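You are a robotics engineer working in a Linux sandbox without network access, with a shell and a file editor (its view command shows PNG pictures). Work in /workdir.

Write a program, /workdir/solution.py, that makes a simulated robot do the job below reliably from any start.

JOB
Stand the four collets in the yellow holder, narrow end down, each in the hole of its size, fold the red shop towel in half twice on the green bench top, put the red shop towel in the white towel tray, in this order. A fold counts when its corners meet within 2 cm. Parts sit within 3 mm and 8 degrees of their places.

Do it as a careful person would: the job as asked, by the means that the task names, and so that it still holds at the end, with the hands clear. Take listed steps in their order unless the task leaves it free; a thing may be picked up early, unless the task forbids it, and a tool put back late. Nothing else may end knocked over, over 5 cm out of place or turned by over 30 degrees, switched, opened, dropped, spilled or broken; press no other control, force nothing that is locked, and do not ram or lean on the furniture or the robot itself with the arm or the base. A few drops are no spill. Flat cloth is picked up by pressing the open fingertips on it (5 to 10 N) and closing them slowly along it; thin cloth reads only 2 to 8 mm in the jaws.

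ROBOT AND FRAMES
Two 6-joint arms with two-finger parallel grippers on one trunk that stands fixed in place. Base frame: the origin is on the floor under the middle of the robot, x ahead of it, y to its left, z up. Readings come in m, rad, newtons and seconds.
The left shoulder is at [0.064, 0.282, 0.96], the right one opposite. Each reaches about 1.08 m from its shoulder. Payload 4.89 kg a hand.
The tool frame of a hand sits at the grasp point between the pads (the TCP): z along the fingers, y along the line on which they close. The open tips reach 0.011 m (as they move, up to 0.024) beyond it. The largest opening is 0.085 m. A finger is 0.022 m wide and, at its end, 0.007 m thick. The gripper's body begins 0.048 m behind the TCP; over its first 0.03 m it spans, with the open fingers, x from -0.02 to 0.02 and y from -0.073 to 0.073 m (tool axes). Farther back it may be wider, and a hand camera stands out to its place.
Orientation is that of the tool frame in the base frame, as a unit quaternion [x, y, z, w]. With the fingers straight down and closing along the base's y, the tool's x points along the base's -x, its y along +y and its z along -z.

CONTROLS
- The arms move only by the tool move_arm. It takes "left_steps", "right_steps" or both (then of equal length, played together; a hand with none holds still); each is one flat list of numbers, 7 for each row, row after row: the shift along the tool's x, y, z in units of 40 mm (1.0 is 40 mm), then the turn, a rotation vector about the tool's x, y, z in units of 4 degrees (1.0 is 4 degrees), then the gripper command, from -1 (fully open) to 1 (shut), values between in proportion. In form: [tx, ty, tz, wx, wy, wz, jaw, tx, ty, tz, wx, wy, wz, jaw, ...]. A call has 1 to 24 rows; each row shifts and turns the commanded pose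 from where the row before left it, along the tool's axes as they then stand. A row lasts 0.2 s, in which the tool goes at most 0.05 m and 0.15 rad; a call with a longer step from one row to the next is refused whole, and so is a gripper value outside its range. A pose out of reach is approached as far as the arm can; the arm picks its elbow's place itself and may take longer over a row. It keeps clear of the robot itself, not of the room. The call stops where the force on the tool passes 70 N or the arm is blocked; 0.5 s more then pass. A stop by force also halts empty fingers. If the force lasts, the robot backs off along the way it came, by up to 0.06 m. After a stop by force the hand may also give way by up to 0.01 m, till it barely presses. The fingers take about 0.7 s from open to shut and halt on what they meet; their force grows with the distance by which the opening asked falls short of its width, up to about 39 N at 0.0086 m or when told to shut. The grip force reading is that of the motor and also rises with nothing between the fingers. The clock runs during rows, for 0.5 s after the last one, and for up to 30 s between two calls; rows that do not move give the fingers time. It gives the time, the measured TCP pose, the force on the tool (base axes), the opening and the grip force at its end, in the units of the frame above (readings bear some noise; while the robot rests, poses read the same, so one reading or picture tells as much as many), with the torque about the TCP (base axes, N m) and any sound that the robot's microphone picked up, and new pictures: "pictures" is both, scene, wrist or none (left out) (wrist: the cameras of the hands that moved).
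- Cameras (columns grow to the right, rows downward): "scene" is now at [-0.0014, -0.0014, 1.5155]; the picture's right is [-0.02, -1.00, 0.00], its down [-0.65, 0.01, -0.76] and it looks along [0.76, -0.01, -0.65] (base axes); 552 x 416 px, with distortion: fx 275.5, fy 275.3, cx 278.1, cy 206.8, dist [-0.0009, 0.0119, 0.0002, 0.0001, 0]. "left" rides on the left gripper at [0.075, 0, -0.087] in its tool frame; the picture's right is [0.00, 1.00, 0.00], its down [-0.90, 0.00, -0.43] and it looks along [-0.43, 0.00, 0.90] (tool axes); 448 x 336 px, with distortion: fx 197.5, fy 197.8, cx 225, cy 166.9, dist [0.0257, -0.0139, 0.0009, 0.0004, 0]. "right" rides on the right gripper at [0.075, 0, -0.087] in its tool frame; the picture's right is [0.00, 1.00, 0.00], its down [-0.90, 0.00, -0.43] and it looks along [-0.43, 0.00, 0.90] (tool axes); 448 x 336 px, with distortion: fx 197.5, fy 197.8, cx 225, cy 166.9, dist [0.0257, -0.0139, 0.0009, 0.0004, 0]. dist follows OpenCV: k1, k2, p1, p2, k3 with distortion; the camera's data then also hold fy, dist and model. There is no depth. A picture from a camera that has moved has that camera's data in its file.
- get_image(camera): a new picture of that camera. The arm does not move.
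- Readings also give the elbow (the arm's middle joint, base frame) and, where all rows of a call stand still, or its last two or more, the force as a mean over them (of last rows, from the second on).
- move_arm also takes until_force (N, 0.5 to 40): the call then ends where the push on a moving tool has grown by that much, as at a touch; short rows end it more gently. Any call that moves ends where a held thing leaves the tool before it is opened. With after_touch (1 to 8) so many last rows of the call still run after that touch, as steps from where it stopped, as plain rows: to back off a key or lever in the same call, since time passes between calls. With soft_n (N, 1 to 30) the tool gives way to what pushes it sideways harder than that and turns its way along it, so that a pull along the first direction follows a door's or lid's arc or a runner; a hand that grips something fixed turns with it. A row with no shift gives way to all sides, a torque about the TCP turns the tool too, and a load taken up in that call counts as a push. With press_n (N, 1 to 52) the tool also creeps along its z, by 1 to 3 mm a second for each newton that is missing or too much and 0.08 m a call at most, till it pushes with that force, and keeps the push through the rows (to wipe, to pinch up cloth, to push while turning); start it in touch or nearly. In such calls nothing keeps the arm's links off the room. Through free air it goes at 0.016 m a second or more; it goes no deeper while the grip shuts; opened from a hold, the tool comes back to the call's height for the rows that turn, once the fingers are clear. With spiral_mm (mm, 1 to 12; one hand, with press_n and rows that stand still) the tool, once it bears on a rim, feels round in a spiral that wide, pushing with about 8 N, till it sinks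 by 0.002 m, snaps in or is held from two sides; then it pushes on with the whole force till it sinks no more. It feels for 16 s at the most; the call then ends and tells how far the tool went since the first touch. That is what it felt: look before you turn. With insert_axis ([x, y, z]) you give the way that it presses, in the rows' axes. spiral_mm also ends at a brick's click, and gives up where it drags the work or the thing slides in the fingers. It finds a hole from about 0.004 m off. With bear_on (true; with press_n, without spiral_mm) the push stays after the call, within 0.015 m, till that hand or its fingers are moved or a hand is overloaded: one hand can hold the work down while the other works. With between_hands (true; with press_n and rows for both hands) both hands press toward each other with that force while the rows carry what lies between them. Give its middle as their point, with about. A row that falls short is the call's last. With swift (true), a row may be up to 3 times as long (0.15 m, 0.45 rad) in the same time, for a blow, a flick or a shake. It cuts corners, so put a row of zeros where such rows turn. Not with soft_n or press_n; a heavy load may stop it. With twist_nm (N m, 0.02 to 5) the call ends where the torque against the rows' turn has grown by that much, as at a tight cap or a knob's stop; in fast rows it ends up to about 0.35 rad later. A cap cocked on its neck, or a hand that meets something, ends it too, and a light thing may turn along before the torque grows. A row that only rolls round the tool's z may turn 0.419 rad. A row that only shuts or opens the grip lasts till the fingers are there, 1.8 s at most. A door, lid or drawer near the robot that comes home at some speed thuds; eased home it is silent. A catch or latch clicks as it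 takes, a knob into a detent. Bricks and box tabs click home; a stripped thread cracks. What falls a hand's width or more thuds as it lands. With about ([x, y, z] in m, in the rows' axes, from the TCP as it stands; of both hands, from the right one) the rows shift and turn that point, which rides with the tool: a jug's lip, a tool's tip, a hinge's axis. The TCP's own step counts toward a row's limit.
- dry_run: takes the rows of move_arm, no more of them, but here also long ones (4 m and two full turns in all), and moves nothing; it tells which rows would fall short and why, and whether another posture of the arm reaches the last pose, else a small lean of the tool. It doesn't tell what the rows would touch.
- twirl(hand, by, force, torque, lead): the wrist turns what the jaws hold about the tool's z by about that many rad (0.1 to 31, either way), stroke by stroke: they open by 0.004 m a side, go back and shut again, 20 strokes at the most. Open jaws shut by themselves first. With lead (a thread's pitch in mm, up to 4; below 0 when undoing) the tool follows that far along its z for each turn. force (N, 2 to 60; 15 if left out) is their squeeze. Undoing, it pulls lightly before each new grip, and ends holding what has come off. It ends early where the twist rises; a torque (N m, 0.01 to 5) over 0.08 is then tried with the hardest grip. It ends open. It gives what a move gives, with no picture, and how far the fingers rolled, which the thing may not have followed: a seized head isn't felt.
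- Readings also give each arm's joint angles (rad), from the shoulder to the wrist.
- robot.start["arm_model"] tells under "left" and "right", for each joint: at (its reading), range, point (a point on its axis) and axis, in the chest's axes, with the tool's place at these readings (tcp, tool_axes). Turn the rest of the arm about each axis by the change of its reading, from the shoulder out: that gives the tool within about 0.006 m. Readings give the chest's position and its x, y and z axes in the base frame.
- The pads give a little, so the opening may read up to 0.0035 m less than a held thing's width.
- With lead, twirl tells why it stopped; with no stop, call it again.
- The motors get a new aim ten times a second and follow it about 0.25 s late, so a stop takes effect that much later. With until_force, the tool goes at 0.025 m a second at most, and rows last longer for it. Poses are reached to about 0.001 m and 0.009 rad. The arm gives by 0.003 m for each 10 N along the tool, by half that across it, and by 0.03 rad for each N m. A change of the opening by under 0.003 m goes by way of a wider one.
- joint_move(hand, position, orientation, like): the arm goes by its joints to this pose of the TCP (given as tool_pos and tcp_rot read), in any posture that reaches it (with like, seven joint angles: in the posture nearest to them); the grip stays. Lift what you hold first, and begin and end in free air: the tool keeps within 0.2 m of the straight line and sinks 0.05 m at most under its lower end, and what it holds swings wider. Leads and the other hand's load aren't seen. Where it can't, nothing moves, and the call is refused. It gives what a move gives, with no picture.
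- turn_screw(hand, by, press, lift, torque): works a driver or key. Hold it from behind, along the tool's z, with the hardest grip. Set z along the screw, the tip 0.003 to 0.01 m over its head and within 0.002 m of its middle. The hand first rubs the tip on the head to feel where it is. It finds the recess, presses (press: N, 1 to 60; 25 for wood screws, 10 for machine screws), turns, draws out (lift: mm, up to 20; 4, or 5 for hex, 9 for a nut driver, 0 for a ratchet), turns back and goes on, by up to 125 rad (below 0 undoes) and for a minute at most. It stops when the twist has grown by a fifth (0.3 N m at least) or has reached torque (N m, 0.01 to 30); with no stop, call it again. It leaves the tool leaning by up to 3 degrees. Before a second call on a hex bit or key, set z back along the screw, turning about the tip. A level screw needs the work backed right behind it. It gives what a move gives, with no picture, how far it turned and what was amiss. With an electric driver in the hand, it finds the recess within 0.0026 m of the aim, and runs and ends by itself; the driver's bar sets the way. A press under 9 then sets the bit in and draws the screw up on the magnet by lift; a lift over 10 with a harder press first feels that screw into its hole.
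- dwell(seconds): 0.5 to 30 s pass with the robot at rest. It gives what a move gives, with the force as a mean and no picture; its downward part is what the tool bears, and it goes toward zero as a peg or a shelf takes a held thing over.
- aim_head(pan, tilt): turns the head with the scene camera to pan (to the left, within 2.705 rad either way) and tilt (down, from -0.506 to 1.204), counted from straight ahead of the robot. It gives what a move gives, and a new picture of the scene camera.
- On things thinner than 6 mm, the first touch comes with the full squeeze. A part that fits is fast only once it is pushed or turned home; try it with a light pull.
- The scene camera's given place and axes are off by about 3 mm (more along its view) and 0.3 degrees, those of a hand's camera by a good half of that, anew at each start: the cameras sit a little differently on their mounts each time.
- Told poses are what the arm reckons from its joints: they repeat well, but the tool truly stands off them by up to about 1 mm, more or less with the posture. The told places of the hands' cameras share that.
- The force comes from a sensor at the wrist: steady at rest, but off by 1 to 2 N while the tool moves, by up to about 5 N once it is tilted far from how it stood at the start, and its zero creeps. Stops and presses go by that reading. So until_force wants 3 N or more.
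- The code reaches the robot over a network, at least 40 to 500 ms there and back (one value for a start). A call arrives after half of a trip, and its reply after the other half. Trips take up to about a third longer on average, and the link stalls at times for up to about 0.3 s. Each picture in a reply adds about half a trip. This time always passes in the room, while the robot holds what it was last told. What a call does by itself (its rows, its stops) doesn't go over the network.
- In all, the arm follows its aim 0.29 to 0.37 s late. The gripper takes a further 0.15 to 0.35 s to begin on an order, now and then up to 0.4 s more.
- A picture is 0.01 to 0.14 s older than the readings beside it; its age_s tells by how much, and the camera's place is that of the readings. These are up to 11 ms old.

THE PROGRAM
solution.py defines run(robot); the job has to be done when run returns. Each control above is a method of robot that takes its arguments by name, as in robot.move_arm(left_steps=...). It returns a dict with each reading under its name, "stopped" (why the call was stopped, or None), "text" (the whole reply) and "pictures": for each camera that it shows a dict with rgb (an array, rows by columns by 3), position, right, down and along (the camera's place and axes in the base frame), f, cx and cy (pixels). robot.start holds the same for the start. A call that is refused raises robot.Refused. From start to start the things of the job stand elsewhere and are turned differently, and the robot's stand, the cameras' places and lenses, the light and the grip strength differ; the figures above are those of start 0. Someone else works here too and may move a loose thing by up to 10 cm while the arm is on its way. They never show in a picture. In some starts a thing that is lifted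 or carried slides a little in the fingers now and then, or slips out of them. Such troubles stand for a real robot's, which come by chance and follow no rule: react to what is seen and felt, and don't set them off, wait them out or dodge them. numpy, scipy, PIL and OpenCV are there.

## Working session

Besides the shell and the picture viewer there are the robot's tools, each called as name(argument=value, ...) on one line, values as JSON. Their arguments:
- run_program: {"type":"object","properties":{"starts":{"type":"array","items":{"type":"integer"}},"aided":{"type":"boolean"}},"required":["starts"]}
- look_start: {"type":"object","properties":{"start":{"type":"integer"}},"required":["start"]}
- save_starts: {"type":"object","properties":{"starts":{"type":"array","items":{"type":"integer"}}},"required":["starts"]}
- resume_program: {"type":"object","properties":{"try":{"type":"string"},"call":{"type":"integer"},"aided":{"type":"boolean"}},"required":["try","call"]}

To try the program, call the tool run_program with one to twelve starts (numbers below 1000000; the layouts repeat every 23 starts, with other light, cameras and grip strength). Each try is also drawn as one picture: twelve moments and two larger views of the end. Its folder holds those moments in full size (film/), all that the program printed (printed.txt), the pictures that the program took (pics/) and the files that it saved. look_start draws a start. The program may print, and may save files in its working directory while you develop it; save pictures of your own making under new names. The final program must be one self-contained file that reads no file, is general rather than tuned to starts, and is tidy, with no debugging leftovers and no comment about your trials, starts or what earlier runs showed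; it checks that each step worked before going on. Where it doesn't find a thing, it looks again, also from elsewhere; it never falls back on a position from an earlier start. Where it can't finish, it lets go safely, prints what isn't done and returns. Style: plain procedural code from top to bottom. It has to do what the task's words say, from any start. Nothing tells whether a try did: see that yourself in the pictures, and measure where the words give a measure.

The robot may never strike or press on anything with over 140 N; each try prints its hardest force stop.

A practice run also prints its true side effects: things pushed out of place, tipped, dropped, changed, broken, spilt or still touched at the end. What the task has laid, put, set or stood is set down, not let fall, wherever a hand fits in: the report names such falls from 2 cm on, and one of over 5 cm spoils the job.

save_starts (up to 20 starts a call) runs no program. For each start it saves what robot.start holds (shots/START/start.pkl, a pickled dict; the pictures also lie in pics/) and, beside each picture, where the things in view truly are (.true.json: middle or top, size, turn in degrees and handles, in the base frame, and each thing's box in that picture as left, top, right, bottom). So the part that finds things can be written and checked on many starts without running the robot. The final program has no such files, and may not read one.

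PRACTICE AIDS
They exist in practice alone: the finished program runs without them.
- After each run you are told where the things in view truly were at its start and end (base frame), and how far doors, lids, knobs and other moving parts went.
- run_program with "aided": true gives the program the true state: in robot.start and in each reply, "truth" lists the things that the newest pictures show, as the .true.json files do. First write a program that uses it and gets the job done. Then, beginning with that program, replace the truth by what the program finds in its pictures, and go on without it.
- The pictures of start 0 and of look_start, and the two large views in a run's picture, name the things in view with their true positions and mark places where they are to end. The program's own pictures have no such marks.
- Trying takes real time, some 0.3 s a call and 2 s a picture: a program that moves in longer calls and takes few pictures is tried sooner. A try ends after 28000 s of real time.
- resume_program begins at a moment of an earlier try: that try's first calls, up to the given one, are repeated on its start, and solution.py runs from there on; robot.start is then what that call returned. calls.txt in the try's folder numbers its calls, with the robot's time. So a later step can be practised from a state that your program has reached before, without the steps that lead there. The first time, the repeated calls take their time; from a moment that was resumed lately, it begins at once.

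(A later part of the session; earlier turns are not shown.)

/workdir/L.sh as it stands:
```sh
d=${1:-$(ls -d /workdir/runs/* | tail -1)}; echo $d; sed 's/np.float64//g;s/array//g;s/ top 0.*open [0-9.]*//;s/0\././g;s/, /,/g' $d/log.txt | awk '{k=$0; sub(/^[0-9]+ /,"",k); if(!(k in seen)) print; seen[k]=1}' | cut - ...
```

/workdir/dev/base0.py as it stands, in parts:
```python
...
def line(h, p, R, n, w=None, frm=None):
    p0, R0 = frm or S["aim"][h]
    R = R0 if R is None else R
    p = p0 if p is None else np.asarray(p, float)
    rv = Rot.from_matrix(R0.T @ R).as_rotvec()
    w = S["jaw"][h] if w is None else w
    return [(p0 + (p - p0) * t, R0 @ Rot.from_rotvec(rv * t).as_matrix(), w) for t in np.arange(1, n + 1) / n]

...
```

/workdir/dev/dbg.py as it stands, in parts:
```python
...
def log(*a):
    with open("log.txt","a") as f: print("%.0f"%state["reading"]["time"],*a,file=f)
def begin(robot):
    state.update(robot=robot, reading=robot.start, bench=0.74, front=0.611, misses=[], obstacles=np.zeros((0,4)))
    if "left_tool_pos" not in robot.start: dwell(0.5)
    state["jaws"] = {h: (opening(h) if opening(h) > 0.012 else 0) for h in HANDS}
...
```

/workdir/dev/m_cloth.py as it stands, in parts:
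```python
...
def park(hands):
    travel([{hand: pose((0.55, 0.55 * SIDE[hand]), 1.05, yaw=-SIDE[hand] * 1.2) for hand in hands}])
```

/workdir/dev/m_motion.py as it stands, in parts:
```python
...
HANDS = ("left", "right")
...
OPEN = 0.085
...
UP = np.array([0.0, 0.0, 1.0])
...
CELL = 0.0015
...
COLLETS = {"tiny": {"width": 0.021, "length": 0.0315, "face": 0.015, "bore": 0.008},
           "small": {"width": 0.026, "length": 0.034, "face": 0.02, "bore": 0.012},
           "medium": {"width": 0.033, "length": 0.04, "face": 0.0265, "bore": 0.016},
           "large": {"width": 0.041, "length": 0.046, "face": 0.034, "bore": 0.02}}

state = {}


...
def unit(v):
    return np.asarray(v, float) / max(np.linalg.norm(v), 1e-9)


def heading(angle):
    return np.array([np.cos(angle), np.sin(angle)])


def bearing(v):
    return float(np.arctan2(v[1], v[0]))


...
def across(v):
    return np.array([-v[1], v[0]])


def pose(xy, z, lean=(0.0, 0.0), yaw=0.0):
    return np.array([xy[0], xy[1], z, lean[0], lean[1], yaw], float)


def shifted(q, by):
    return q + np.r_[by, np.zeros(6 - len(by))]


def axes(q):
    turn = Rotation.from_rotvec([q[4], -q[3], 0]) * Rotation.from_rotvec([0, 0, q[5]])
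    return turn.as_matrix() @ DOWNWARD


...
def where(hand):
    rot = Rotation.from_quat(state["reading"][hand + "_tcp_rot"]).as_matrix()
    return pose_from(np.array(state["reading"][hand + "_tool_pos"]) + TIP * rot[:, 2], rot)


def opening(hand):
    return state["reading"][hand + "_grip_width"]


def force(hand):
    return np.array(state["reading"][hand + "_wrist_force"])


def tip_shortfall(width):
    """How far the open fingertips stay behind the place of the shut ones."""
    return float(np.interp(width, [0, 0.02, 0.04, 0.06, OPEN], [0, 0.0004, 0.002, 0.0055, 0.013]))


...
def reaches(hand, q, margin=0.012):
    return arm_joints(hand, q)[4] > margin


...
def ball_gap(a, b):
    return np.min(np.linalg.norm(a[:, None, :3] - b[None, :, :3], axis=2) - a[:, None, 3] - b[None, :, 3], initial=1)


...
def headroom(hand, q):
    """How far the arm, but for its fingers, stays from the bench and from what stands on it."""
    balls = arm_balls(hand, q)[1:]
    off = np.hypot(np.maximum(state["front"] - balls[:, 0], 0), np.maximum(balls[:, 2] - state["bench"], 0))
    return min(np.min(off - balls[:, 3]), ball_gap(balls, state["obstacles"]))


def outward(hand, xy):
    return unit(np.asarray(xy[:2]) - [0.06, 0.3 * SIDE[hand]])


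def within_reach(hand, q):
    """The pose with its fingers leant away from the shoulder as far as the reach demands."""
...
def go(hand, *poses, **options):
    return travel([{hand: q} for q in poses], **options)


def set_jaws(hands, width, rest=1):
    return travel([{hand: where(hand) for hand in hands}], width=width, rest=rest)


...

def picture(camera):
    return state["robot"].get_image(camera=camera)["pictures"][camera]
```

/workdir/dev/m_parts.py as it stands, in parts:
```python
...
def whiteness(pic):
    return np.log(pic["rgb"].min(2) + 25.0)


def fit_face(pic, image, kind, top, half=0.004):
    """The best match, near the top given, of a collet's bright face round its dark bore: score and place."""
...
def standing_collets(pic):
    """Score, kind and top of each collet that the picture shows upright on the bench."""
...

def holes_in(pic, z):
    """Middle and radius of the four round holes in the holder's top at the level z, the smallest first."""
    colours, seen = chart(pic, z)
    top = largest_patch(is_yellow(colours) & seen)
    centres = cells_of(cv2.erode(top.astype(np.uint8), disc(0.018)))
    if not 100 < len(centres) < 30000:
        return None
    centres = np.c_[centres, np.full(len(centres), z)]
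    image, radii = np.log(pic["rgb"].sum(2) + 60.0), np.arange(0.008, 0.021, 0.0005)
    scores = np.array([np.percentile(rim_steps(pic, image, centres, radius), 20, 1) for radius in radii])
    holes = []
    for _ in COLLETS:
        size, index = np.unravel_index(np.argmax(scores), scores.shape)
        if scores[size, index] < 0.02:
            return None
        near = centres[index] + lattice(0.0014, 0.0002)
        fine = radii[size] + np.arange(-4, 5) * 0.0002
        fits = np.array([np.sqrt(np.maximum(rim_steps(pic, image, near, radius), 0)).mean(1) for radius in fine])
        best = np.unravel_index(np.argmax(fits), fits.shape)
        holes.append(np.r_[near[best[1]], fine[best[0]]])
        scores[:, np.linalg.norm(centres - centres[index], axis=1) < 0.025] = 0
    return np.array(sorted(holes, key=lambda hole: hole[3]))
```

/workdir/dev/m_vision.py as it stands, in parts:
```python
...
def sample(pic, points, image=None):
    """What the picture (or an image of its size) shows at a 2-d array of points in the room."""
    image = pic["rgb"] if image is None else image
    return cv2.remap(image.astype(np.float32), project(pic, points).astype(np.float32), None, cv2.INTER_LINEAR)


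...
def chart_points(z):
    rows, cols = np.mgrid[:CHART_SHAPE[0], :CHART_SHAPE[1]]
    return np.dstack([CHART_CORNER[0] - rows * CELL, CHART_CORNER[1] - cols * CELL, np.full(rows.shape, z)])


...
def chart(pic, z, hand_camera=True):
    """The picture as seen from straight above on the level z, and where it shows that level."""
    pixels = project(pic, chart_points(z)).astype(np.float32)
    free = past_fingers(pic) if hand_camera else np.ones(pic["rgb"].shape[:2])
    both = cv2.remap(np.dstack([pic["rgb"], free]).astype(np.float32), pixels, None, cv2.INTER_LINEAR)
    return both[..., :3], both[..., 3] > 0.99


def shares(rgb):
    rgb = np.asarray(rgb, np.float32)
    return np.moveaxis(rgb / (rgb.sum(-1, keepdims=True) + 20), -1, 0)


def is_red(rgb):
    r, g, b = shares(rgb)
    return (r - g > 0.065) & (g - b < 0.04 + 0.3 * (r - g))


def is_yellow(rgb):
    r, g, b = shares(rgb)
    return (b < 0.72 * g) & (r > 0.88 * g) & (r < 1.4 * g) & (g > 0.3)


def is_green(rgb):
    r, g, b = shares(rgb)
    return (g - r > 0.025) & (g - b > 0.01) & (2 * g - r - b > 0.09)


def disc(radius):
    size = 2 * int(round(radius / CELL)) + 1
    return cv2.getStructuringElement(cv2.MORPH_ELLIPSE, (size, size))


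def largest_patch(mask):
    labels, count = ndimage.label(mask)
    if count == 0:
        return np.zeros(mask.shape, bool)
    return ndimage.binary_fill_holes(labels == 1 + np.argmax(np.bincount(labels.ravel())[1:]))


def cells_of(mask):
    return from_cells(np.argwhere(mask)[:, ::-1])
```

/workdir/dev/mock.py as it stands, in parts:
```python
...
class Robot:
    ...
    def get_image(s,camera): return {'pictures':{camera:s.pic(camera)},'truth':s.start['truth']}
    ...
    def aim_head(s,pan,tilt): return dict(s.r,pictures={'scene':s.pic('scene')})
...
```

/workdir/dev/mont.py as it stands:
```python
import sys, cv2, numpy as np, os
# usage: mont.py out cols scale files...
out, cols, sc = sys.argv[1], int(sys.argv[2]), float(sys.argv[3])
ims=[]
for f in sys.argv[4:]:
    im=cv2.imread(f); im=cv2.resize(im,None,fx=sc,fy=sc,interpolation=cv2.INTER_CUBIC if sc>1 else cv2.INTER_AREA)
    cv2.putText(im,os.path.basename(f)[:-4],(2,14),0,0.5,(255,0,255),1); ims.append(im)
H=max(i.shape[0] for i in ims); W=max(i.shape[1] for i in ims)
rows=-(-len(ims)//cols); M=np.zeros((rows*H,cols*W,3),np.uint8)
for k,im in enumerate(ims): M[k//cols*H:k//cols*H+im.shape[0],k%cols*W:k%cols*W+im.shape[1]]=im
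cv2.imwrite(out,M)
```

View /workdir/v/a.png

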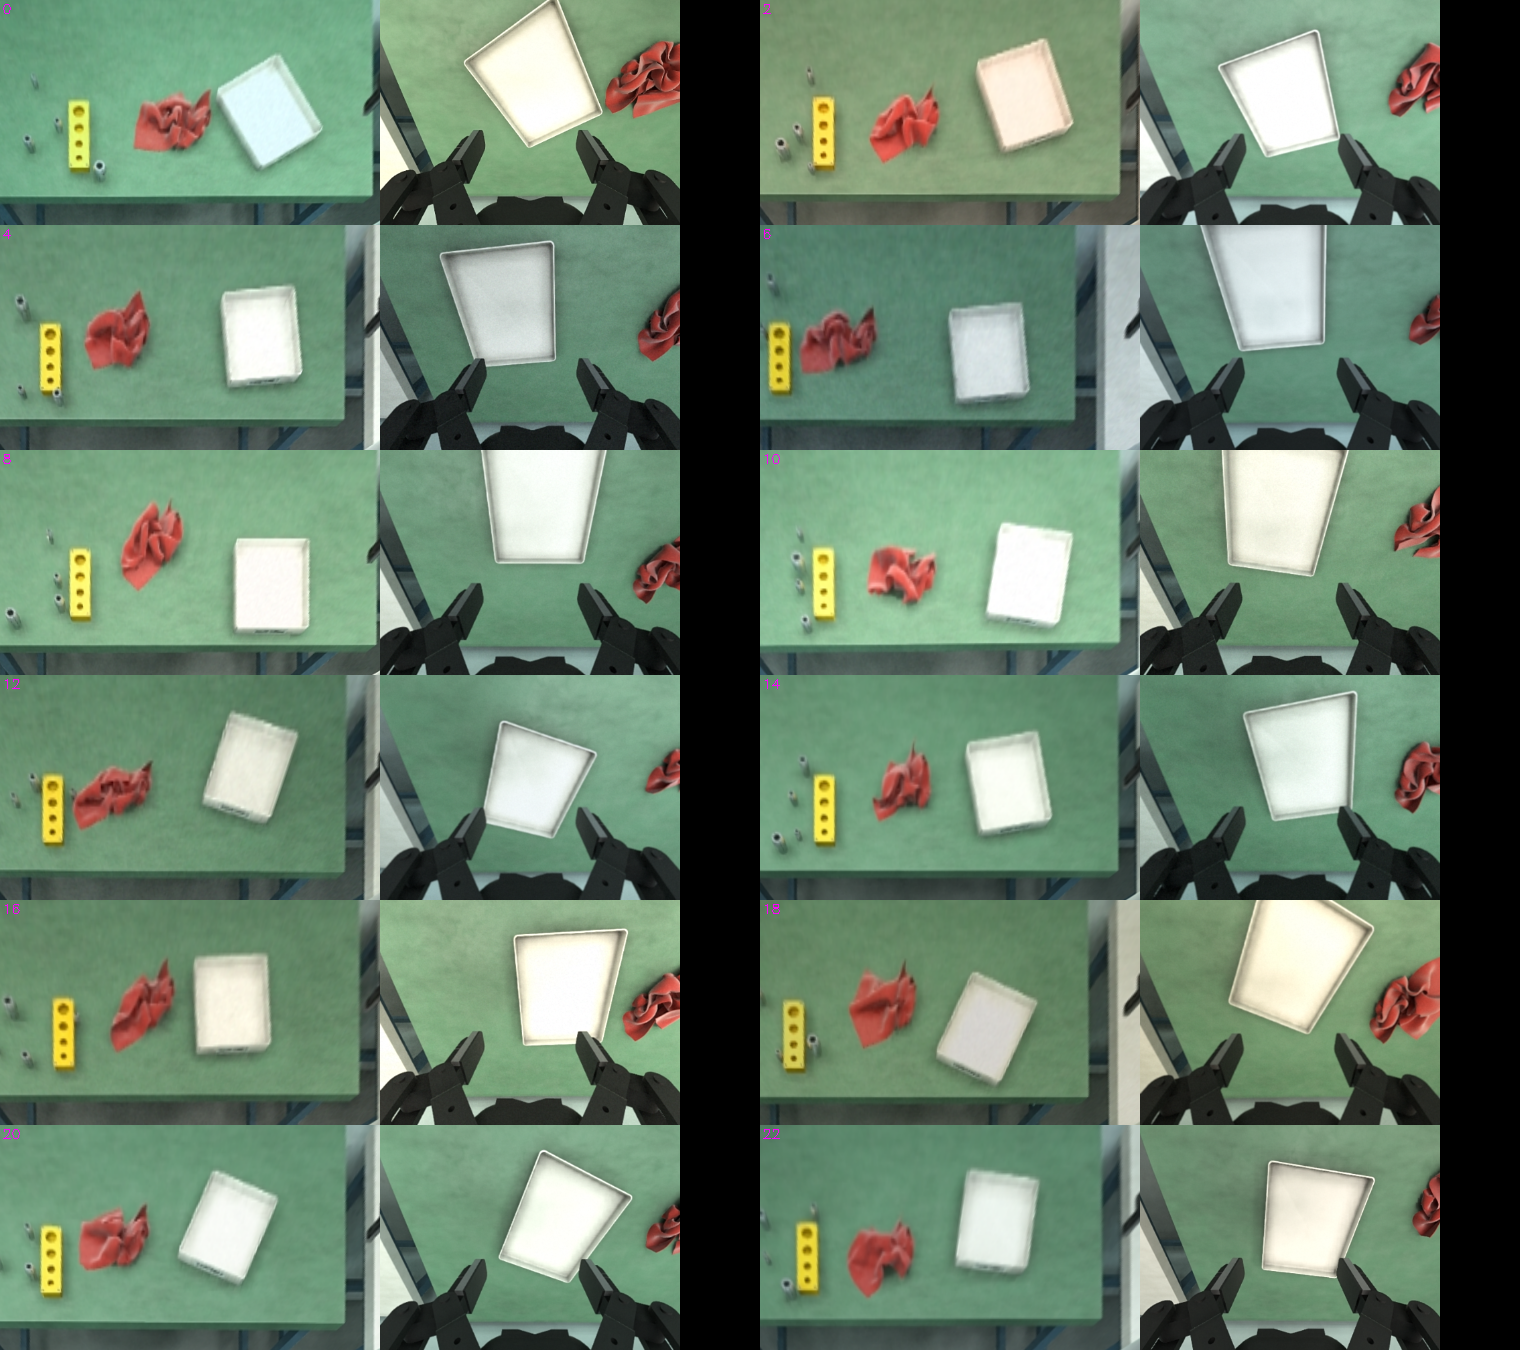

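```bash
cd /workdir; python3 - <<'E'
s=open('dev/m_parts.py').read()
a=s.index('def holes_in'); b=s.index('    image, radii')
s=s[:a]+'''def holes_in(pic, centres):
    """Middle and radius of the holder's four round holes among the places given, the smallest first."""
'''+s[b:]
open('dev/m_parts.py','w').write(s)
s=open('dev/m_motion.py').read()
s=s.replace('''def outward(''','''def finger_room(q, width, others):
    """How far the fingers, opened so wide, stay from the balls given."""
    own = np.array([[x, side * (width / 2 + r - 0.001), -z - tip_shortfall(width), r] for side in (1, -1)
                    for x, z, r in ((0.007, 0.005, 0.005), (0, 0.005, 0.005), (-0.007, 0.005, 0.005),
                                    (0.006, 0.018, 0.006), (-0.006, 0.018, 0.006), (0, 0.042, 0.014))])
    return ball_gap(np.c_[q[:3] + own[:, :3] @ axes(q).T, own[:, 3]], others)


def outward(''')
s=s.replace('''def picture(camera):
    return state["robot"].get_image(camera=camera)["pictures"][camera]
''','''def picture(camera):
    """A new picture, with the camera's place put right by the error found for it."""
    pic = dict(state["robot"].get_image(camera=camera)["pictures"][camera])
    view = np.array([pic["right"], pic["down"], pic["along"]])
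    pic["position"] = np.array(pic["position"]) - state["camera error"].get(camera, np.zeros(3)) @ view
    return pic
''')
s=s.replace('''state = {}
''','''HOLDER_HEIGHT, TRAY_HEIGHT = 0.02, 0.03

state = {}


class Stuck(Exception):
    """The step in hand cannot be finished."""
''')
open('dev/m_motion.py','w').write(s)
s=open('dev/dbg.py').read()
s=s.replace('''    if "left_tool_pos" not in''','''    state["camera error"]={}
    if "left_tool_pos" not in''')
open('dev/dbg.py','w').write(s)
E
cat > dev/m_survey.py <<'E'


# ---------------------------------------------------------------- the bench and what stands on it

def hull_of(mask):
    hull = np.zeros(mask.shape, np.uint8)
    if mask.any():
        cv2.fillConvexPoly(hull, cv2.convexHull(cv2.findNonZero(mask.astype(np.uint8))), 1)
    return hull


def box_around(mask, pic, height):
    """Middle, long axis and half sizes of a box whose silhouette was charted at half its height."""
    corners = cv2.boxPoints(cv2.minAreaRect(cells_of(mask).astype(np.float32))).astype(float)
    sides = sorted((corners[1] - corners[0], corners[2] - corners[1]), key=np.linalg.norm, reverse=True)
    middle = corners.mean(0)
    smear = (middle - pic["position"][:2]) * height / (pic["position"][2] - state["bench"])
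    return {"middle": middle, "axis": unit(sides[0]) * (1 if sides[0][0] > 0 else -1), "height": height,
            "half": np.array([np.linalg.norm(side) - abs(smear @ unit(side)) for side in sides]) / 2}


def box_points(box, step, inset=0.0):
    """A grid over the box's top, and which of its points lie on the rim."""
    a, b = np.meshgrid(*(np.linspace(inset - half, half - inset, int(2 * (half - inset) / step) + 2) for half in box["half"]))
    flat = box["middle"] + np.outer(a, box["axis"]) + np.outer(b, across(box["axis"]))
    rim = (abs(a) > a.max() - 1e-6) | (abs(b) > b.max() - 1e-6)
    return np.c_[flat, np.full(len(flat), state["bench"] + box["height"])], rim.ravel()


def outside_box(box, points):
    """How far the points lie outside the box, seen from above; less than zero inside."""
    over = abs((np.asarray(points)[..., :2] - box["middle"]) @ np.c_[box["axis"], across(box["axis"])]) - box["half"]
    return np.linalg.norm(np.maximum(over, 0), axis=-1) + np.minimum(over.max(-1), 0)


def read_scene(pic):
    """The holder, the tray and the towel's middle, as far as the head camera's picture shows them."""
    colours, seen = chart(pic, state["bench"] + 0.012, False)
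    green = largest_patch(cv2.morphologyEx((is_green(colours) & seen).astype(np.uint8), cv2.MORPH_OPEN, disc(0.006)))
    if not green.any():
        return {}
    bench = hull_of(green) > 0
    yellow = is_yellow(colours)
    pale = (colours[..., ::2] > 1.35 * np.median(colours[green], 0)[::2]).all(2) & ~yellow
    holder, tray, towel = (largest_patch(cv2.morphologyEx(largest_patch(mask & bench).astype(np.uint8), cv2.MORPH_OPEN, disc(0.015)))
                           for mask in (yellow, pale, is_red(colours) & ~pale))
    found = {"front": np.percentile(cells_of(green)[:, 0], 1) + 0.02}
    if holder.sum() * CELL ** 2 > 0.008:
        found["holder"] = box_around(holder, pic, HOLDER_HEIGHT)
    if tray.sum() * CELL ** 2 > 0.04:
        found["tray"] = box_around(tray, pic, TRAY_HEIGHT)
    if towel.any():
        found["towel"] = cells_of(towel).mean(0)
    return found


def look_round(*wanted):
    """With the arms out of the way, the head looks until it has seen the things named."""
    park(HANDS)
    found = {}
    for pan, tilt in ((0, 0.72), (-0.4, 0.7), (0.4, 0.7), (0, 0.95)):
        state["reading"] = state["robot"].aim_head(pan=pan, tilt=tilt)
        found = {**read_scene(state["reading"]["pictures"]["scene"]), **found}
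        if all(name in found for name in wanted):
            state.update({name: found[name] for name in wanted})
            return
    raise Stuck("cannot see the " + ", the ".join(name for name in wanted if name not in found))


def note_obstacles(but=None):
    """Balls along the rims of holder and tray and over the collets."""
    balls = []
    for name in ("holder", "tray"):
        points, rim = box_points(state[name], 0.008, 0.004)
        balls += [np.r_[point - 0.004 * UP, 0.004] for point in points[rim]]
    for kind, (middle, axis) in state["collets"].items():
        radius, length = COLLETS[kind]["width"] / 2, COLLETS[kind]["length"]
        balls += [np.r_[middle + part * length * axis, radius] for part in (0.25, -0.1) if kind != but]
    state["obstacles"] = np.array(balls)


def eye_pose(hand, xy, height, yaw):
    """A pose whose fingers point at the place from so high above the bench."""
    q = within_reach(hand, pose(xy, state["bench"] + height, yaw=yaw))
    return within_reach(hand, shifted(q, -0.5 * height * q[3:5]))


def measure_bench():
    """Touches the bench beside the holder for its height and looks at its front edge from close by."""
    y = state["holder"]["middle"][1] - 0.15
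    go("left", eye_pose("left", (state["front"], y), 0.12, -np.pi / 2), width=OPEN, rest=1)
    pic = picture("left")
    colours, seen = chart(pic, state["bench"])
    room = cv2.distanceTransform((is_green(cv2.GaussianBlur(colours, (0, 0), 1)) & seen).astype(np.uint8), cv2.DIST_L2, 3)
    room[chart_points(0)[..., 0] > state["front"] + 0.15] = 0
    spot = pose(cells_of(room == room.max())[0], state["bench"], yaw=-np.pi / 2)
    go("left", shifted(spot, 0.1 * UP), shifted(spot, 0.04 * UP), width=0.02, rest=1)
    if not go("left", shifted(spot, -0.04 * UP), step=0.0025, until_force=4):
        raise Stuck("cannot feel the bench")
    note("touch", where("left"), force("left"))
    state["bench"] = where("left")[2] + tip_shortfall(0.02)
    go("left", shifted(where("left"), 0.1 * UP))
    xs = state["front"] + np.arange(-0.06, 0.06, 0.0005)
    strip = sample(pic, np.array([[[x, y + dy, state["bench"]] for x in xs] for dy in np.arange(0, 0.1, 0.002)]))
    r, g, b = np.median(shares(strip), 1)
    state["front"] = xs[np.argmax(ndimage.gaussian_filter1d(2 * g - r - b, 4, order=1))]


def measure_holes():
    """Looks at the holes from opposite sides; half of what the views differ by is the camera's error."""
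    holder = state["holder"]
    centres, _ = box_points(holder, 0.0015, 0.018)
    for height in (0.065, 0.08, 0.1):
        views = []
        for turn in (-np.pi / 2, np.pi / 2):
            go("left", eye_pose("left", holder["middle"], HOLDER_HEIGHT + height, bearing(holder["axis"]) + turn),
               width=OPEN, rest=1)
            pic = picture("left")
            views.append(holes_in(pic, centres))
        note("holes", views)
        if all(view is not None for view in views) and abs(views[0] - views[1]).max() < 0.015:
            state["holes"] = dict(zip(COLLETS, np.mean(views, 0)[:, :3]))
            error = (views[1] - views[0]).mean(0)[:3] / 2
            state["camera error"]["left"] = np.array([pic["right"], pic["down"], pic["along"]]) @ error
            return
    raise Stuck("cannot see the holder's four holes")


def survey():
    look_round("front", "holder", "tray", "towel")
    measure_bench()
    note_obstacles()
E
cat > dev/m_collets.py <<'E'


# ---------------------------------------------------------------- step 1: the collets

def note_collets():
    """Looks with the left hand's camera and keeps middle and axis of the upright collets in view."""
    seen = {}
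    for _, kind, top in standing_collets(picture("left")):
        seen.setdefault(kind, (top - COLLETS[kind]["length"] / 2 * UP, UP))
    state["collets"].update(seen)
    return seen


def search_collets(kinds):
    """Sweeps the left hand's camera over the bench round the holder until the collets named are seen."""
    missing = set(kinds)
    for offset in ((0.03, 0.14), (0.03, -0.02), (0.03, 0.28), (0.18, 0.1), (-0.1, 0.1), (0.03, -0.16), (0.18, 0.28)):
        go("left", eye_pose("left", state["holder"]["middle"] + offset, 0.2, -np.pi / 2), width=OPEN, rest=1)
        missing -= set(note_collets())
        if not missing:
            break
    return not missing


def in_its_hole(kind):
    middle, axis = state["collets"][kind]
    return axis[2] > 0.99 and np.linalg.norm((middle - state["holes"][kind])[:2]) < 0.005


def upright_grip(kind, top, yaw, lean):
    """The pose that holds an upright collet round its widest part, leant about the jaws' line."""
    q = pose(top, top[2] - 0.25 * COLLETS[kind]["length"], lean * heading(yaw), yaw)
    return shifted(q, 0.15 * COLLETS[kind]["length"] * axes(q)[:, 2])


def grip_cost(q, width):
    room = finger_room(q, width, state["obstacles"])
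    if room < -0.002 or headroom("left", q) < 0.003 or not reaches("left", shifted(q, 0.08 * UP)):
        return np.inf
    return 200 * max(0.012 - room, 0) + 2 * np.linalg.norm(q[3:5]) + 0.1 * abs(q[5])


def pick_collet(kind):
    """Grips the upright collet after a close look; gives the hand's lean on it, or None."""
    collet = COLLETS[kind]
    width = collet["width"] + 0.016
    note_obstacles(but=kind)
    top = state["collets"][kind][0] + collet["length"] / 2 * UP
    cost, yaw, lean = min((grip_cost(upright_grip(kind, top, yaw, lean), width), yaw, lean)
                          for yaw in np.radians(np.arange(-150, 151, 15)) for lean in np.arange(-8, 9) * 0.1)
    note("pick", kind, top, cost, yaw, lean)
    if cost == np.inf:
        raise Stuck(f"no room for the fingers at the {kind} collet")
    go("left", shifted(upright_grip(kind, top, yaw, lean), 0.07 * UP), width=OPEN, rest=1)
    if kind not in note_collets():
        del state["collets"][kind]
        return None
    planned, top = top, state["collets"][kind][0] + collet["length"] / 2 * UP
    if np.linalg.norm(top - planned) > 0.01:
        return None
    q = upright_grip(kind, top, yaw, lean)
    go("left", shifted(q, 0.022 * UP), step=0.015, width=width, rest=1)
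    pic = picture("left")
    score, near = fit_face(pic, whiteness(pic), kind, top)
    note(" near", top, score, near - top)
    held = False
    if score > 0.25 and not go("left", q, step=0.005, until_force=5):
        set_jaws(["left"], collet["width"] + 0.002)
        set_jaws(["left"], 0, rest=2)
        held = holds_collet(kind)
        note(" grip", opening("left"), state["reading"]["left_grip_force"], force("left"))
    if not held:
        set_jaws(["left"], width)
    go("left", shifted(q, 0.062 * UP), step=0.02)
    return lean if held else None


def holds_collet(kind):
    return -0.007 < opening("left") - COLLETS[kind]["width"] < 0.002


def seat_collet(kind, lean):
    """Carries the held collet over its hole and lowers it until it stands on the bottom."""
    collet = COLLETS[kind]
    width = collet["width"] + 0.008
    top = np.r_[state["holes"][kind][:2], state["bench"] + 0.003 + collet["length"]]
    q = min((upright_grip(kind, top, yaw, lean) for yaw in np.radians(np.arange(-150, 151, 15))),
            key=lambda q: grip_cost(q, width))
    go("left", shifted(q, 0.059 * UP), shifted(q, (HOLDER_HEIGHT + 0.003) * UP), step=0.03)
    pic = picture("left")
    score, near = fit_face(pic, whiteness(pic), kind, top + (HOLDER_HEIGHT + 0.003) * UP)
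    note(" over", q, opening("left"), score, near - top)
    if holds_collet(kind):
        go("left", shifted(q, -0.008 * UP), step=0.003, until_force=5)
        note(" down", where("left") - q, force("left"))
        if where("left")[2] > q[2] + 0.006 and holds_collet(kind):
            go("left", where("left"), rest=2, press_n=8, spiral_mm=6, insert_axis=(axes(q).T @ -UP).tolist())
            note(" spiral", where("left") - q, force("left"))
    set_jaws(["left"], width, rest=2)
    go("left", shifted(where("left"), 0.03 * UP), step=0.015)
    go("left", shifted(q, 0.07 * UP), width=OPEN, rest=1)
    if kind not in note_collets():
        del state["collets"][kind]


def stand_collets():
    measure_holes()
    search_collets(COLLETS)
    for _ in range(16):
        waiting = [kind for kind in COLLETS if kind not in state["collets"] or not in_its_hole(kind)]
        if not waiting:
            return
        kind = waiting[0]
        if kind not in state["collets"] and not search_collets([kind]):
            raise Stuck(f"cannot find the {kind} collet")
        lean = pick_collet(kind)
        if lean is not None:
            seat_collet(kind, lean)
            note(" seen", kind in state["collets"] and state["collets"][kind][0] - state["holes"][kind])
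    raise Stuck("the collets do not stay in their holes")
E
cat >> dev/dbg.py <<'E'
def note(*a): log(*[np.round(x,4) if isinstance(x,float) else x for x in a])
E
cat > dev/e13.py <<'E'
def run(robot):
    np.set_printoptions(precision=4)
    begin(robot); state["collets"]={}
    try:
        survey(); log({k:state[k] for k in ("bench","front","holder","tray","towel")})
        stand_collets()
        m=(state["holes"]["small"]+state["holes"]["tiny"])/2
        go("left",pose(m[:2]-[0.045,0.018],0.83),pose(m[:2]-[0.045,0.018],0.775),width=0.0); go("left",pose(m[:2]-[0.045,0.018],0.745),step=0.0025,until_force=4); log("holder top",where("left"),force("left")); go("left",shifted(where("left"),0.08*UP))
    except Stuck as e: log("STUCK",e)
E
cat > mk.sh <<'E'
cd /workdir/dev; cat m_motion.py m_vision.py m_parts.py m_survey.py m_collets.py m_outline.py m_cloth.py dbg.py "$@" > ../solution.py; python3 -m py_compile ../solution.py
E
sh mk.sh e13.py; cat > /tmp/a.py <<'E'
import sys,time,pickle; sys.path.insert(0,'/workdir/dev')
from dv import *
from dv import survey as sv
exec(open('/workdir/solution.py').read())
state['bench']=0.74
for s in range(23):
    sc,L,R,T=sv(s); y=T['green bench top']['top'][1]+0.3
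    f=read_scene(sc); t=T['white towel tray']; c=np.array((t.get('top') or t.get('centre'))[:2])
    print(s,round(f['front'],3),f['holder']['middle']-[0.8,y],f['holder']['half'],round(np.degrees(bearing(f['holder']['axis']))),f['tray']['middle']-c,f['tray']['half'],round(np.degrees(bearing(f['tray']['axis']))-90-[v for k,v in t.items() if 'yaw' in k or 'turn' in k][0]),f['towel']-T['red shop towel']['centre'][:2])
E
python3 /tmp/a.py | sed 's/0\././g'
```

```text
0 .542 [.003 .004] [.107 .031] 0 [ .022 -.007] [.144 .11 ] -1 [-.003  .028]
1 .598 [.012 .006] [.114 .036] 0 [ .028 -.007] [.142 .113] 0 [.012 .024]
2 .608 [.015 .007] [.124 .042] 0 [ .034 -.01 ] [.142 .113] 0 [.001 .021]
3 .601 [.006 .006] [.111 .037] 0 [ .025 -.007] [.14  .121] 0 [-.012  .02 ]
4 .607 [.012 .   ] [.114 .034] 0 [ .028 -.009] [.14  .116] 0 [.006 .009]
5 .592 [.    .001] [.111 .035] 0 [ .021 -.011] [.14  .118] 1 [-.003  .013]
6 .607 [.015 .006] [.112 .037] 0 [ .028 -.007] [.139 .117] 0 [.001 .025]
7 .601 [.004 .003] [.107 .033] 0 [ .025 -.011] [.137 .12 ] 1 [.005 .019]
8 .604 [.01  .001] [.115 .036] 0 [ .026 -.016] [.137 .114] 0 [-.002  .012]
9 .596 [.001 .006] [.112 .035] 0 [ .018 -.002] [.14  .117] 0 [.002 .028]
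10 .607 [.012 .006] [.114 .035] 1 [ .034 -.009] [.14  .118] 0 [.017 .017]
11 .594 [-.002  .007] [.113 .035] 0 [.015 .004] [.141 .115] 0 [-.005  .019]
12 .601 [ .009 -.005] [.114 .041] 2 [ .016 -.012] [.141 .119] 0 [-.011  .015]
13 .544 [ .007 -.001] [.118 .039] 2 [ .017 -.012] [.138 .121] 0 [-.004  .018]
14 .601 [.008 .004] [.111 .034] 0 [ .024 -.005] [.138 .115] 0 [-.001  .007]
15 .595 [.001 .008] [.113 .036] 0 [ .011 -.   ] [.143 .121] 0 [-.001  .029]
16 .606 [.013 .006] [.118 .039] 0 [ .03  -.005] [.141 .118] -1 [-.006  .018]
17 .598 [.009 .004] [.111 .039] 0 [ .015 -.01 ] [.142 .117] 0 [.008 .019]
18 .595 [.004 .003] [.115 .042] -3 [ .017 -.003] [.14  .121] 0 [-.013  .031]
19 .602 [.01  .002] [.117 .037] 0 [ .029 -.006] [.137 .118] 1 [.    .027]
20 .596 [ .004 -.002] [.112 .035] -1 [ .014 -.009] [.14 .12] -1 [-.006  .019]
21 .572 [.011 .003] [.108 .034] 0 [ .028 -.004] [.142 .113] 1 [-.008  .021]
22 .607 [.015 .011] [.114 .035] 1 [ .029 -.   ] [.144 .118] 0 [.001 .034]
```

```bash
cd /workdir; python3 - <<'E'
s=open('dev/m_survey.py').read()
a=s.index('def box_around'); b=s.index('def box_points')
s=s[:a]+'''def box_around(points, height):
    """Middle, long axis and half sizes of the smallest box round the points."""
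    corners = cv2.boxPoints(cv2.minAreaRect(points.astype(np.float32))).astype(float)
    sides = sorted((corners[1] - corners[0], corners[2] - corners[1]), key=np.linalg.norm, reverse=True)
    return {"middle": corners.mean(0), "axis": unit(sides[0]) * (1 if sides[0][0] > 0 else -1), "height": height,
            "half": np.linalg.norm(sides, axis=1) / 2}


'''+s[b:]
a=s.index('def read_scene'); b=s.index('def look_round')
s=s[:a]+'''def solid_patch(mask):
    return largest_patch(cv2.morphologyEx(largest_patch(mask).astype(np.uint8), cv2.MORPH_OPEN, disc(0.012)))


def read_scene(pic, hand_camera=False):
    """The bench's front, the holder, the tray and the towel's middle, as far as the picture shows them."""
    colours, seen = chart(pic, state["bench"] + TRAY_HEIGHT, hand_camera)
    green = is_green(colours) & seen
    if green.sum() < 5000:
        return {}
    plain = np.median(colours[green], 0)
    green = solid_patch(green & (colours[..., 1] > 0.75 * plain[1]))
    bench = (hull_of(green) > 0) & seen
    bright = (colours[..., ::2] > 1.3 * plain[::2]).all(2)
    yellow = is_yellow(colours)
    holder, tray, towel = (cells_of(solid_patch(mask & bench))
                           for mask in (yellow, bright & ~yellow & ~is_green(colours), is_red(colours) & ~bright))
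    found = {"front": np.percentile(cells_of(green)[:, 0], 1) + 0.02} if green.any() else {}
    if len(holder) * CELL ** 2 > 0.008:
        found["holder"] = box_around(holder, HOLDER_HEIGHT)
    if len(tray) * CELL ** 2 > 0.04:
        found["tray"] = box_around(tray, TRAY_HEIGHT)
    if len(towel):
        found["towel"] = towel.mean(0)
    return found


'''+s[b:]
s=s.replace('''            error = (views[1]''','''            first, last = state["holes"]["tiny"][:2], state["holes"]["large"][:2]
            holder.update(middle=(first + last) / 2, axis=unit(last - first) * np.sign((last - first) @ holder["axis"]))
            error = (views[1]''')
s=s.replace("box_points(holder, 0.0015, 0.018)","box_points(holder, 0.0015, 0.01)")
s=s.replace('''def survey():''','''def measure_tray():
    """Takes the tray's place from the right hand's camera above it, where that sees it whole."""
    tray = state["tray"]
    go("right", eye_pose("right", tray["middle"], 0.22, bearing(tray["axis"]) + np.pi / 2), width=OPEN, rest=1)
    near = read_scene(picture("right"), True).get("tray")
    note("tray", tray, near)
    if near is not None and abs(near["half"] - tray["half"]).max() < 0.015:
        state["tray"] = near


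def survey():''').replace("    measure_bench()\n","    measure_bench()\n    measure_tray()\n    park([\"right\"])\n")
open('dev/m_survey.py','w').write(s)
E
sh mk.sh e13.py; sed -i "s/,f\['towel'\]-T.*$/,(lambda g:g and (g['middle']-c,g['half']))(read_scene(R[2],True).get('tray')))/" /tmp/a.py;  python3 /tmp/a.py | sed 's/0\././g;s/array//g'
```

```text
0 .613 [-.017  .   ] [.114 .032] 0 [-.002  .005] [.149 .123] 0 (([ .02 , -.031]), ([.147, .077]))
1 .618 [-.007  .   ] [.121 .038] 1 [.005 .004] [.152 .126] 0 (([ .   , -.002]), ([.146, .119]))
2 .62 [-.004  .002] [.132 .045] 0 [.011 .002] [.155 .126] 0 (([ .008, -.005]), ([.142, .113]))
3 .616 [-.013 -.003] [.119 .041] 2 [.002 .   ] [.155 .12 ] 0 None
4 .62 [-.007 -.005] [.122 .037] 0 [.005 .002] [.153 .124] 0 None
5 .612 [-.019 -.006] [.119 .037] 1 [ .    -.002] [.152 .121] 1 (([ .029, -.009]), ([.118, .108]))
6 .619 [-.005 -.002] [.12  .041] 0 [.007 .001] [.152 .123] 0 None
7 .614 [-.015 -.003] [.116 .035] 0 [ .001 -.   ] [.154 .12 ] 1 (([-.   ,  .001]), ([.144, .11 ]))
8 .618 [-.01  -.002] [.122 .036] 0 [ .006 -.005] [.151 .122] 0 (([ .027, -.002]), ([.119, .106]))
9 .61 [-.017 -.003] [.119 .039] 0 [-.003  .007] [.152 .123] 0 None
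10 .62 [-.008  .001] [.122 .037] 1 [.014 .002] [.155 .122] 0 None
11 .61 [-.021  .002] [.12  .037] 0 [-.009  .014] [.151 .127] 0 (([-.   ,  .002]), ([.145, .118]))
12 .614 [-.011 -.009] [.122 .044] 1 [-.008 -.002] [.159 .118] 0 (([-.003, -.005]), ([.145, .109]))
13 .613 [-.011 -.006] [.128 .041] 2 [-.004  .001] [.153 .119] 0 (([ .005, -.003]), ([.141, .106]))
14 .616 [-.012 -.001] [.118 .036] 0 [.001 .006] [.15  .123] 0 (([-.   , -.009]), ([.145, .11 ]))
15 .606 [-.018  .   ] [.122 .038] 0 [-.01   .006] [.156 .12 ] 0 None
16 .618 [-.007  .   ] [.125 .04 ] 0 [.007 .004] [.156 .123] 0 (([ .002, -.012]), ([.141, .107]))
17 .613 [-.01  .  ] [.119 .04 ] 0 [-.005  .002] [.154 .124] 0 (([ .032, -.011]), ([.11 , .109]))
18 .612 [-.015 -.004] [.123 .045] -3 [-.004  .006] [.154 .119] 0 (([ .007, -.006]), ([.139, .117]))
19 .619 [-.009 -.004] [.125 .04 ] 0 [.006 .002] [.154 .121] 0 (([-.002, -.007]), ([.147, .111]))
20 .612 [-.014 -.008] [.119 .037] 0 [-.01  .  ] [.156 .119] -1 (([ .002, -.008]), ([.141, .108]))
21 .619 [-.008 -.002] [.116 .036] 1 [.002 .006] [.152 .123] 0 (([ .002, -.004]), ([.141, .113]))
22 .619 [-.005  .004] [.121 .037] 0 [.004 .01 ] [.16 .12] 0 (([-.002, -.011]), ([.141, .109]))
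```

```bash
cd /workdir; python3 - <<'E'
s=open('dev/m_survey.py').read()
s=s.replace("def read_scene(pic, hand_camera=False):","def read_scene(pic):").replace("TRAY_HEIGHT, hand_camera)","TRAY_HEIGHT, False)").replace("as far as the picture shows","as far as the head's picture shows")
s=s.replace('''def measure_tray():''','''def tray_from_above(pic, tray):
    colours, seen = chart(pic, state["bench"] + TRAY_HEIGHT)
    off = outside_box(tray, chart_points(0))
    tint = np.log((colours[..., 0] + 10) / (colours[..., 1] + 10))
    inner, outer = (np.median(tint[zone]) for zone in (off < -0.04, (off > 0.02) & (off < 0.04)))
    white = seen & (off < 0.025) & (abs(tint - inner) < 0.6 * (inner - outer))
    points = cells_of(solid_patch(cv2.morphologyEx(white.astype(np.uint8), cv2.MORPH_CLOSE, disc(0.006))))
    return box_around(points, TRAY_HEIGHT) if len(points) else None


def measure_tray():''').replace('''read_scene(picture("right"), True).get("tray")''','''tray_from_above(picture("right"), tray)''').replace('''.max() < 0.015:
        state["tray"]''','''.max() < 0.02:
        state["tray"]''')
open('dev/m_survey.py','w').write(s)
E
sh mk.sh e13.py; sed -i "s/^    print(s,round.*$/    g=tray_from_above(R[2],f['tray']); print(s,g['middle']-c,g['half'],end='; ')/" /tmp/a.py;  python3 /tmp/a.py | sed 's/0\././g;s/array//g'
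```

```text
0 [-.009  .001] [.149 .122]; 1 [-.    -.002] [.147 .119]; 2 [ .002 -.001] [.147 .12 ]; 3 [-.002 -.001] [.144 .117]; 4 [-.001  .001] [.145 .119]; 5 [ .03  -.001] [.119 .119]; 6 [.008 .   ] [.139 .12 ]; 7 [-.002 -.004] [.145 .118]; 8 [ .027 -.001] [.119 .119]; 9 [ .002 -.001] [.146 .12 ]; 10 [ .005 -.002] [.141 .12 ]; 11 [-.     .002] [.147 .12 ]; 12 [-.001  .002] [.147 .118]; 13 [-.001 -.   ] [.148 .12 ]; 14 [-.002 -.001] [.147 .119]; 15 [.001 .   ] [.146 .119]; 16 [-.002 -.003] [.146 .119]; 17 [ .033 -.005] [.118 .11 ]; 18 [ .002 -.003] [.146 .12 ]; 19 [-.013  .001] [.159 .12 ]; 20 [.002 .002] [.146 .119]; 21 [-.003 -.002] [.146 .118]; 22 [-.004 -.003] [.146 .119]; 
```

run_program(starts=[6,3], aided=true)

```text
start 6: the program ran to its end; ended at 144 s after 115 calls; force stops 0; side effects: none; picture: runs/027_start6/film.png
truly, at the start (base frame, m): large collet middle [0.862, 0.478, 0.763], turned 27.0 degrees; medium collet middle [1.032, 0.371, 0.76], turned -126.0 degrees; small collet middle [0.884, 0.402, 0.757], turned -5.0 degrees; tiny collet middle [0.652, 0.474, 0.756], turned 75.0 degrees; red shop towel middle [0.865, 0.14, 0.757], its own corners [[0.844, 0.086, 0.741], [0.946, 0.037, 0.776], [0.953, 0.147, 0.741], [0.765, 0.281, 0.741]], 30% lying open; green bench top top [0.97, 0.05, 0.74], turned -90.0 degrees; white towel tray top [0.812, -0.343, 0.744], turned -85.0 degrees; white towel tray middle [0.812, -0.343, 0.755], turned -85.0 degrees
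truly, at the end (base frame, m): large collet middle [0.862, 0.478, 0.763], turned 27.0 degrees; medium collet middle [1.032, 0.371, 0.76], turned -126.0 degrees; small collet middle [0.884, 0.402, 0.757], turned -5.0 degrees; tiny collet middle [0.652, 0.474, 0.756], turned 75.0 degrees; red shop towel middle [0.865, 0.14, 0.757], its own corners [[0.844, 0.086, 0.741], [0.946, 0.037, 0.776], [0.953, 0.147, 0.741], [0.765, 0.281, 0.741]], 30% lying open; green bench top top [0.97, 0.05, 0.74], turned -90.0 degrees; white towel tray top [0.812, -0.343, 0.744], turned -85.0 degrees

start 3: the program ran to its end; ended at 301 s after 197 calls; force stops 0; side effects: none; picture: runs/027_start3/film.png
truly, at the start (base frame, m): large collet middle [0.64, 0.268, 0.763], turned 144.0 degrees; medium collet middle [0.68, 0.47, 0.76], turned 31.0 degrees; small collet middle [0.866, 0.35, 0.757], turned 71.0 degrees; tiny collet middle [0.781, 0.49, 0.756], turned -66.0 degrees; red shop towel middle [0.887, 0.006, 0.758], its own corners [[0.89, -0.04, 0.741], [1.006, -0.044, 0.776], [1.001, 0.052, 0.741], [0.746, 0.094, 0.741]], 30% lying open; green bench top top [0.97, 0.0, 0.74], turned -90.0 degrees; white towel tray top [0.853, -0.293, 0.744], turned -106.0 degrees
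truly, at the end (base frame, m): large collet middle [0.64, 0.268, 0.763], turned 144.0 degrees; medium collet middle [0.68, 0.47, 0.76], turned 31.0 degrees; small collet middle [0.767, 0.3, 0.763], turned 15.0 degrees; tiny collet middle [0.721, 0.3, 0.762], turned -21.0 degrees; red shop towel middle [0.887, 0.006, 0.758], its own corners [[0.89, -0.04, 0.741], [1.006, -0.044, 0.776], [1.001, 0.052, 0.741], [0.746, 0.094, 0.741]], 30% lying open; green bench top top [0.97, 0.0, 0.74], turned -90.0 degrees; white towel tray top [0.853, -0.293, 0.744], turned -106.0 degrees
```

```bash
cd /workdir; sh L.sh runs/027_start6 260 | head -24; sh L.sh runs/027_start3 260 | head -36
```

```text
runs/027_start6
15 touch [ .6899  .2102  .7405  .0042 -.0014 -1.5722] [-.2 -.4  .4]
19 tray {'middle': ([ .8204,-.3412]),'axis': ([.9956,.0933]),'height': .03,'half': ([.151 ,.1225])} {'middle': ([ .8134,-.3436]),'axis': ([.9959,.0905]),'height': .03,'half': ([.1458,.1188])}
22 {'bench': (.7409002397319796),'front': (.6095000000000002),'holder': {'middle': ([.7953,.3449]),'axis': ([.9993,.0377]),'height': .02,'half': ([.1205,.0413])},'tray': {'middle': ([ .8134,-.3436]),'axis': ([.9959,.0905]),'height': .03,'half': ([.1458,.1188])
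31 holes [([[.7218,.3537,.7609,.0102],
       [.7674,.3539,.7609,.0124],
       [.8189,.354 ,.7609,.015 ],
       [.8741,.354 ,.7609,.018 ]]),([[.7244,.3467,.7609,.01  ],
       [.77  ,.3469,.7609,.0123],
       [.8215,.347 ,.7609,.0149],
       [.8768,.3471,.7609,.0182]])]
38 pick tiny [.6522 .4743 .7724] .0 .0 .0
44  near [.653  .4748 .7724] .029232875 [-.0004  .0002  .    ]
46 pick tiny [.653  .4748 .7724] .0 .0 .0
50  near [.653  .4749 .7724] -.004992448 [.001  .0012 .    ]
53 pick tiny [.653  .4749 .7724] .0 .0 .0
57  near [.6532 .4749 .7724] .029395614 [-.0006  .      .    ]
59 pick tiny [.6532 .4749 .7724] .0 .0 .0
63  near [.6534 .4747 .7724] -.0820277 [ .0014 -.0002  .    ]
66 pick tiny [.6534 .4747 .7724] .0 .0 .0
70  near [.6534 .4751 .7724] .106441826 [-.0008 -.0002  .    ]
72 pick tiny [.6534 .4751 .7724] .0 .0 .0
76  near [.653  .4749 .7724] .06584944 [-.0006  .0002  .    ]
82  near [.6533 .4749 .7724] .07698227 [-.0006  .0002  .    ]
runs/027_start3
15 touch [ .7009  .1752  .7402 -.0014  .0014 -1.5736] [-.5 -1.   1.1]
20 tray {'middle': ([ .8564,-.2929]),'axis': ([ .9613,-.2757]),'height': .03,'half': ([.1546,.1198])} {'middle': ([ .8533,-.2936]),'axis': ([ .9597,-.2809]),'height': .03,'half': ([.1437,.1166])}
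23 {'bench': (.7406000480143562),'front': (.6100000000000001),'holder': {'middle': ([.7862,.2965]),'axis': ([.9991,.0416]),'height': .02,'half': ([.1196,.041 ])},'tray': {'middle': ([ .8533,-.2936]),'axis': ([ .9597,-.2809]),'height': .03,'half': ([.1437,.1166
32 holes [([[.7242,.3009,.7606,.01  ],
       [.7691,.3011,.7606,.0122],
       [.8196,.3009,.7606,.015 ],
       [.8743,.3006,.7606,.0179]]),([[.725 ,.2987,.7606,.01  ],
       [.7699,.2986,.7606,.0121],
       [.8205,.2986,.7606,.0148],
       [.8751,.2986,.7606,.0178]])]
42 pick tiny [.7827 .4886 .7721] .0 .0 .0
48  near [.7828 .4903 .7721] .2581926 [.     .0004 .    ]
54  grip .0205 44.2 [ .2 -.4  .3]
58  over [.7246 .2998 .7625 .     .     .    ] .0205 .97737384 [-.0006  .0006  .023 ]
61  down [-.0005 -.0008  .0031  .002  -.004   .002 ] [ .  -.3  . ]
66  seen [ .0026  .0003 -.0043]
66 pick small [.8657 .3486 .7746] .6884 .0 .0
71  near [.8679 .3497 .7746] .8887787 [-.0008  .0004  .    ]
76  grip .0252 44.1 [-.6 -.4  .4]
80  over [.7695 .2998 .764  .     .     .    ] .0252 .8451177 [-.0012  .0008  .023 ]
83  down [ .0006  .0003  .003  -.002  -.002  -.    ] [-.3 -.5  .5]
87  seen [ .003   .0012 -.003 ]
87 pick medium [.6835 .4704 .7806] .0 .0 .0
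92  near [.6812 .4695 .7806] .11681481 [-.002   .0004  .    ]
95 pick tiny [.7284 .2962 .7721] 1.1015 -.7854 .0
100  near [.7264 .2977 .7721] 1.1008053 [ .0002 -.0002  .    ]
105  grip .0205 43.7 [-3.8 -.6  2. ]
109  over [.7246 .2998 .7625 .     .     .    ] .0205 .93566966 [.0016 .0014 .023 ]
112  down [ .0003 -.0004 -.0022 -.004  -.      .004 ] [-1.3 -.6  .7]
118  seen [ .0008 -.0002 -.0043]
118 pick medium [.6812 .4695 .7806] .0 .0 .0
122  near [.6811 .4696 .7806] .100166276 [-.0018  .0004  .    ]
125 pick small [.7753 .2975 .7746] .5345 1.0472 .0
130  near [.7709 .3038 .7746] 1.3786383 [.     .0006 .    ]
135  grip .0252 43.6 [-.8 -1.3  .3]
```

```bash
cd /workdir; ls runs/027_start3 runs/027_start3/film; ls runs/027_start3/pics | grep png | head -30 | tr '\n' ' '; tail -5 runs/027_start3/log.txt; python3 dev/mont.py v/a.png 4 1 $(ls runs/027_start3/pics/*left.png | sed -n '3,4p;7,16p')
```

```text
runs/027_start3:
calls.txt
film
film.png
log.txt
pics
printed.txt
solution.py

runs/027_start3/film:
00_0s.png
01_15s.png
02_42s.png
03_61s.png
04_80s.png
05_98s.png
06_122s.png
07_145s.png
08_174s.png
09_205s.png
10_256s.png
11_301s.png
000_left.png 000_right.png 000_scene.png 002_scene.png 004_left.png 012_right.png 016_left.png 020_left.png 024_left.png 027_left.png 029_left.png 032_left.png 039_left.png 045_left.png 048_left.png 050_left.png 058_left.png 064_left.png 066_left.png 069_left.png 074_left.png 076_left.png 084_left.png 090_left.png 092_left.png 095_left.png 099_left.png 102_left.png 109_left.png 115_left.png 287  grip 0.0248 43.7 [-0.6 -1.2  0.3]
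292  over [0.7695 0.2998 0.764  0.     0.     0.    ] 0.0248 0.8922291 [0.0004 0.001  0.023 ]
295  down [ 0.0013 -0.0005 -0.0023  0.006  -0.002  -0.004 ] [ 3.5 -0.9 -0.2]
300  seen [ 0.0012  0.0002 -0.003 ]
300 STUCK the collets do not stay in their holes
```

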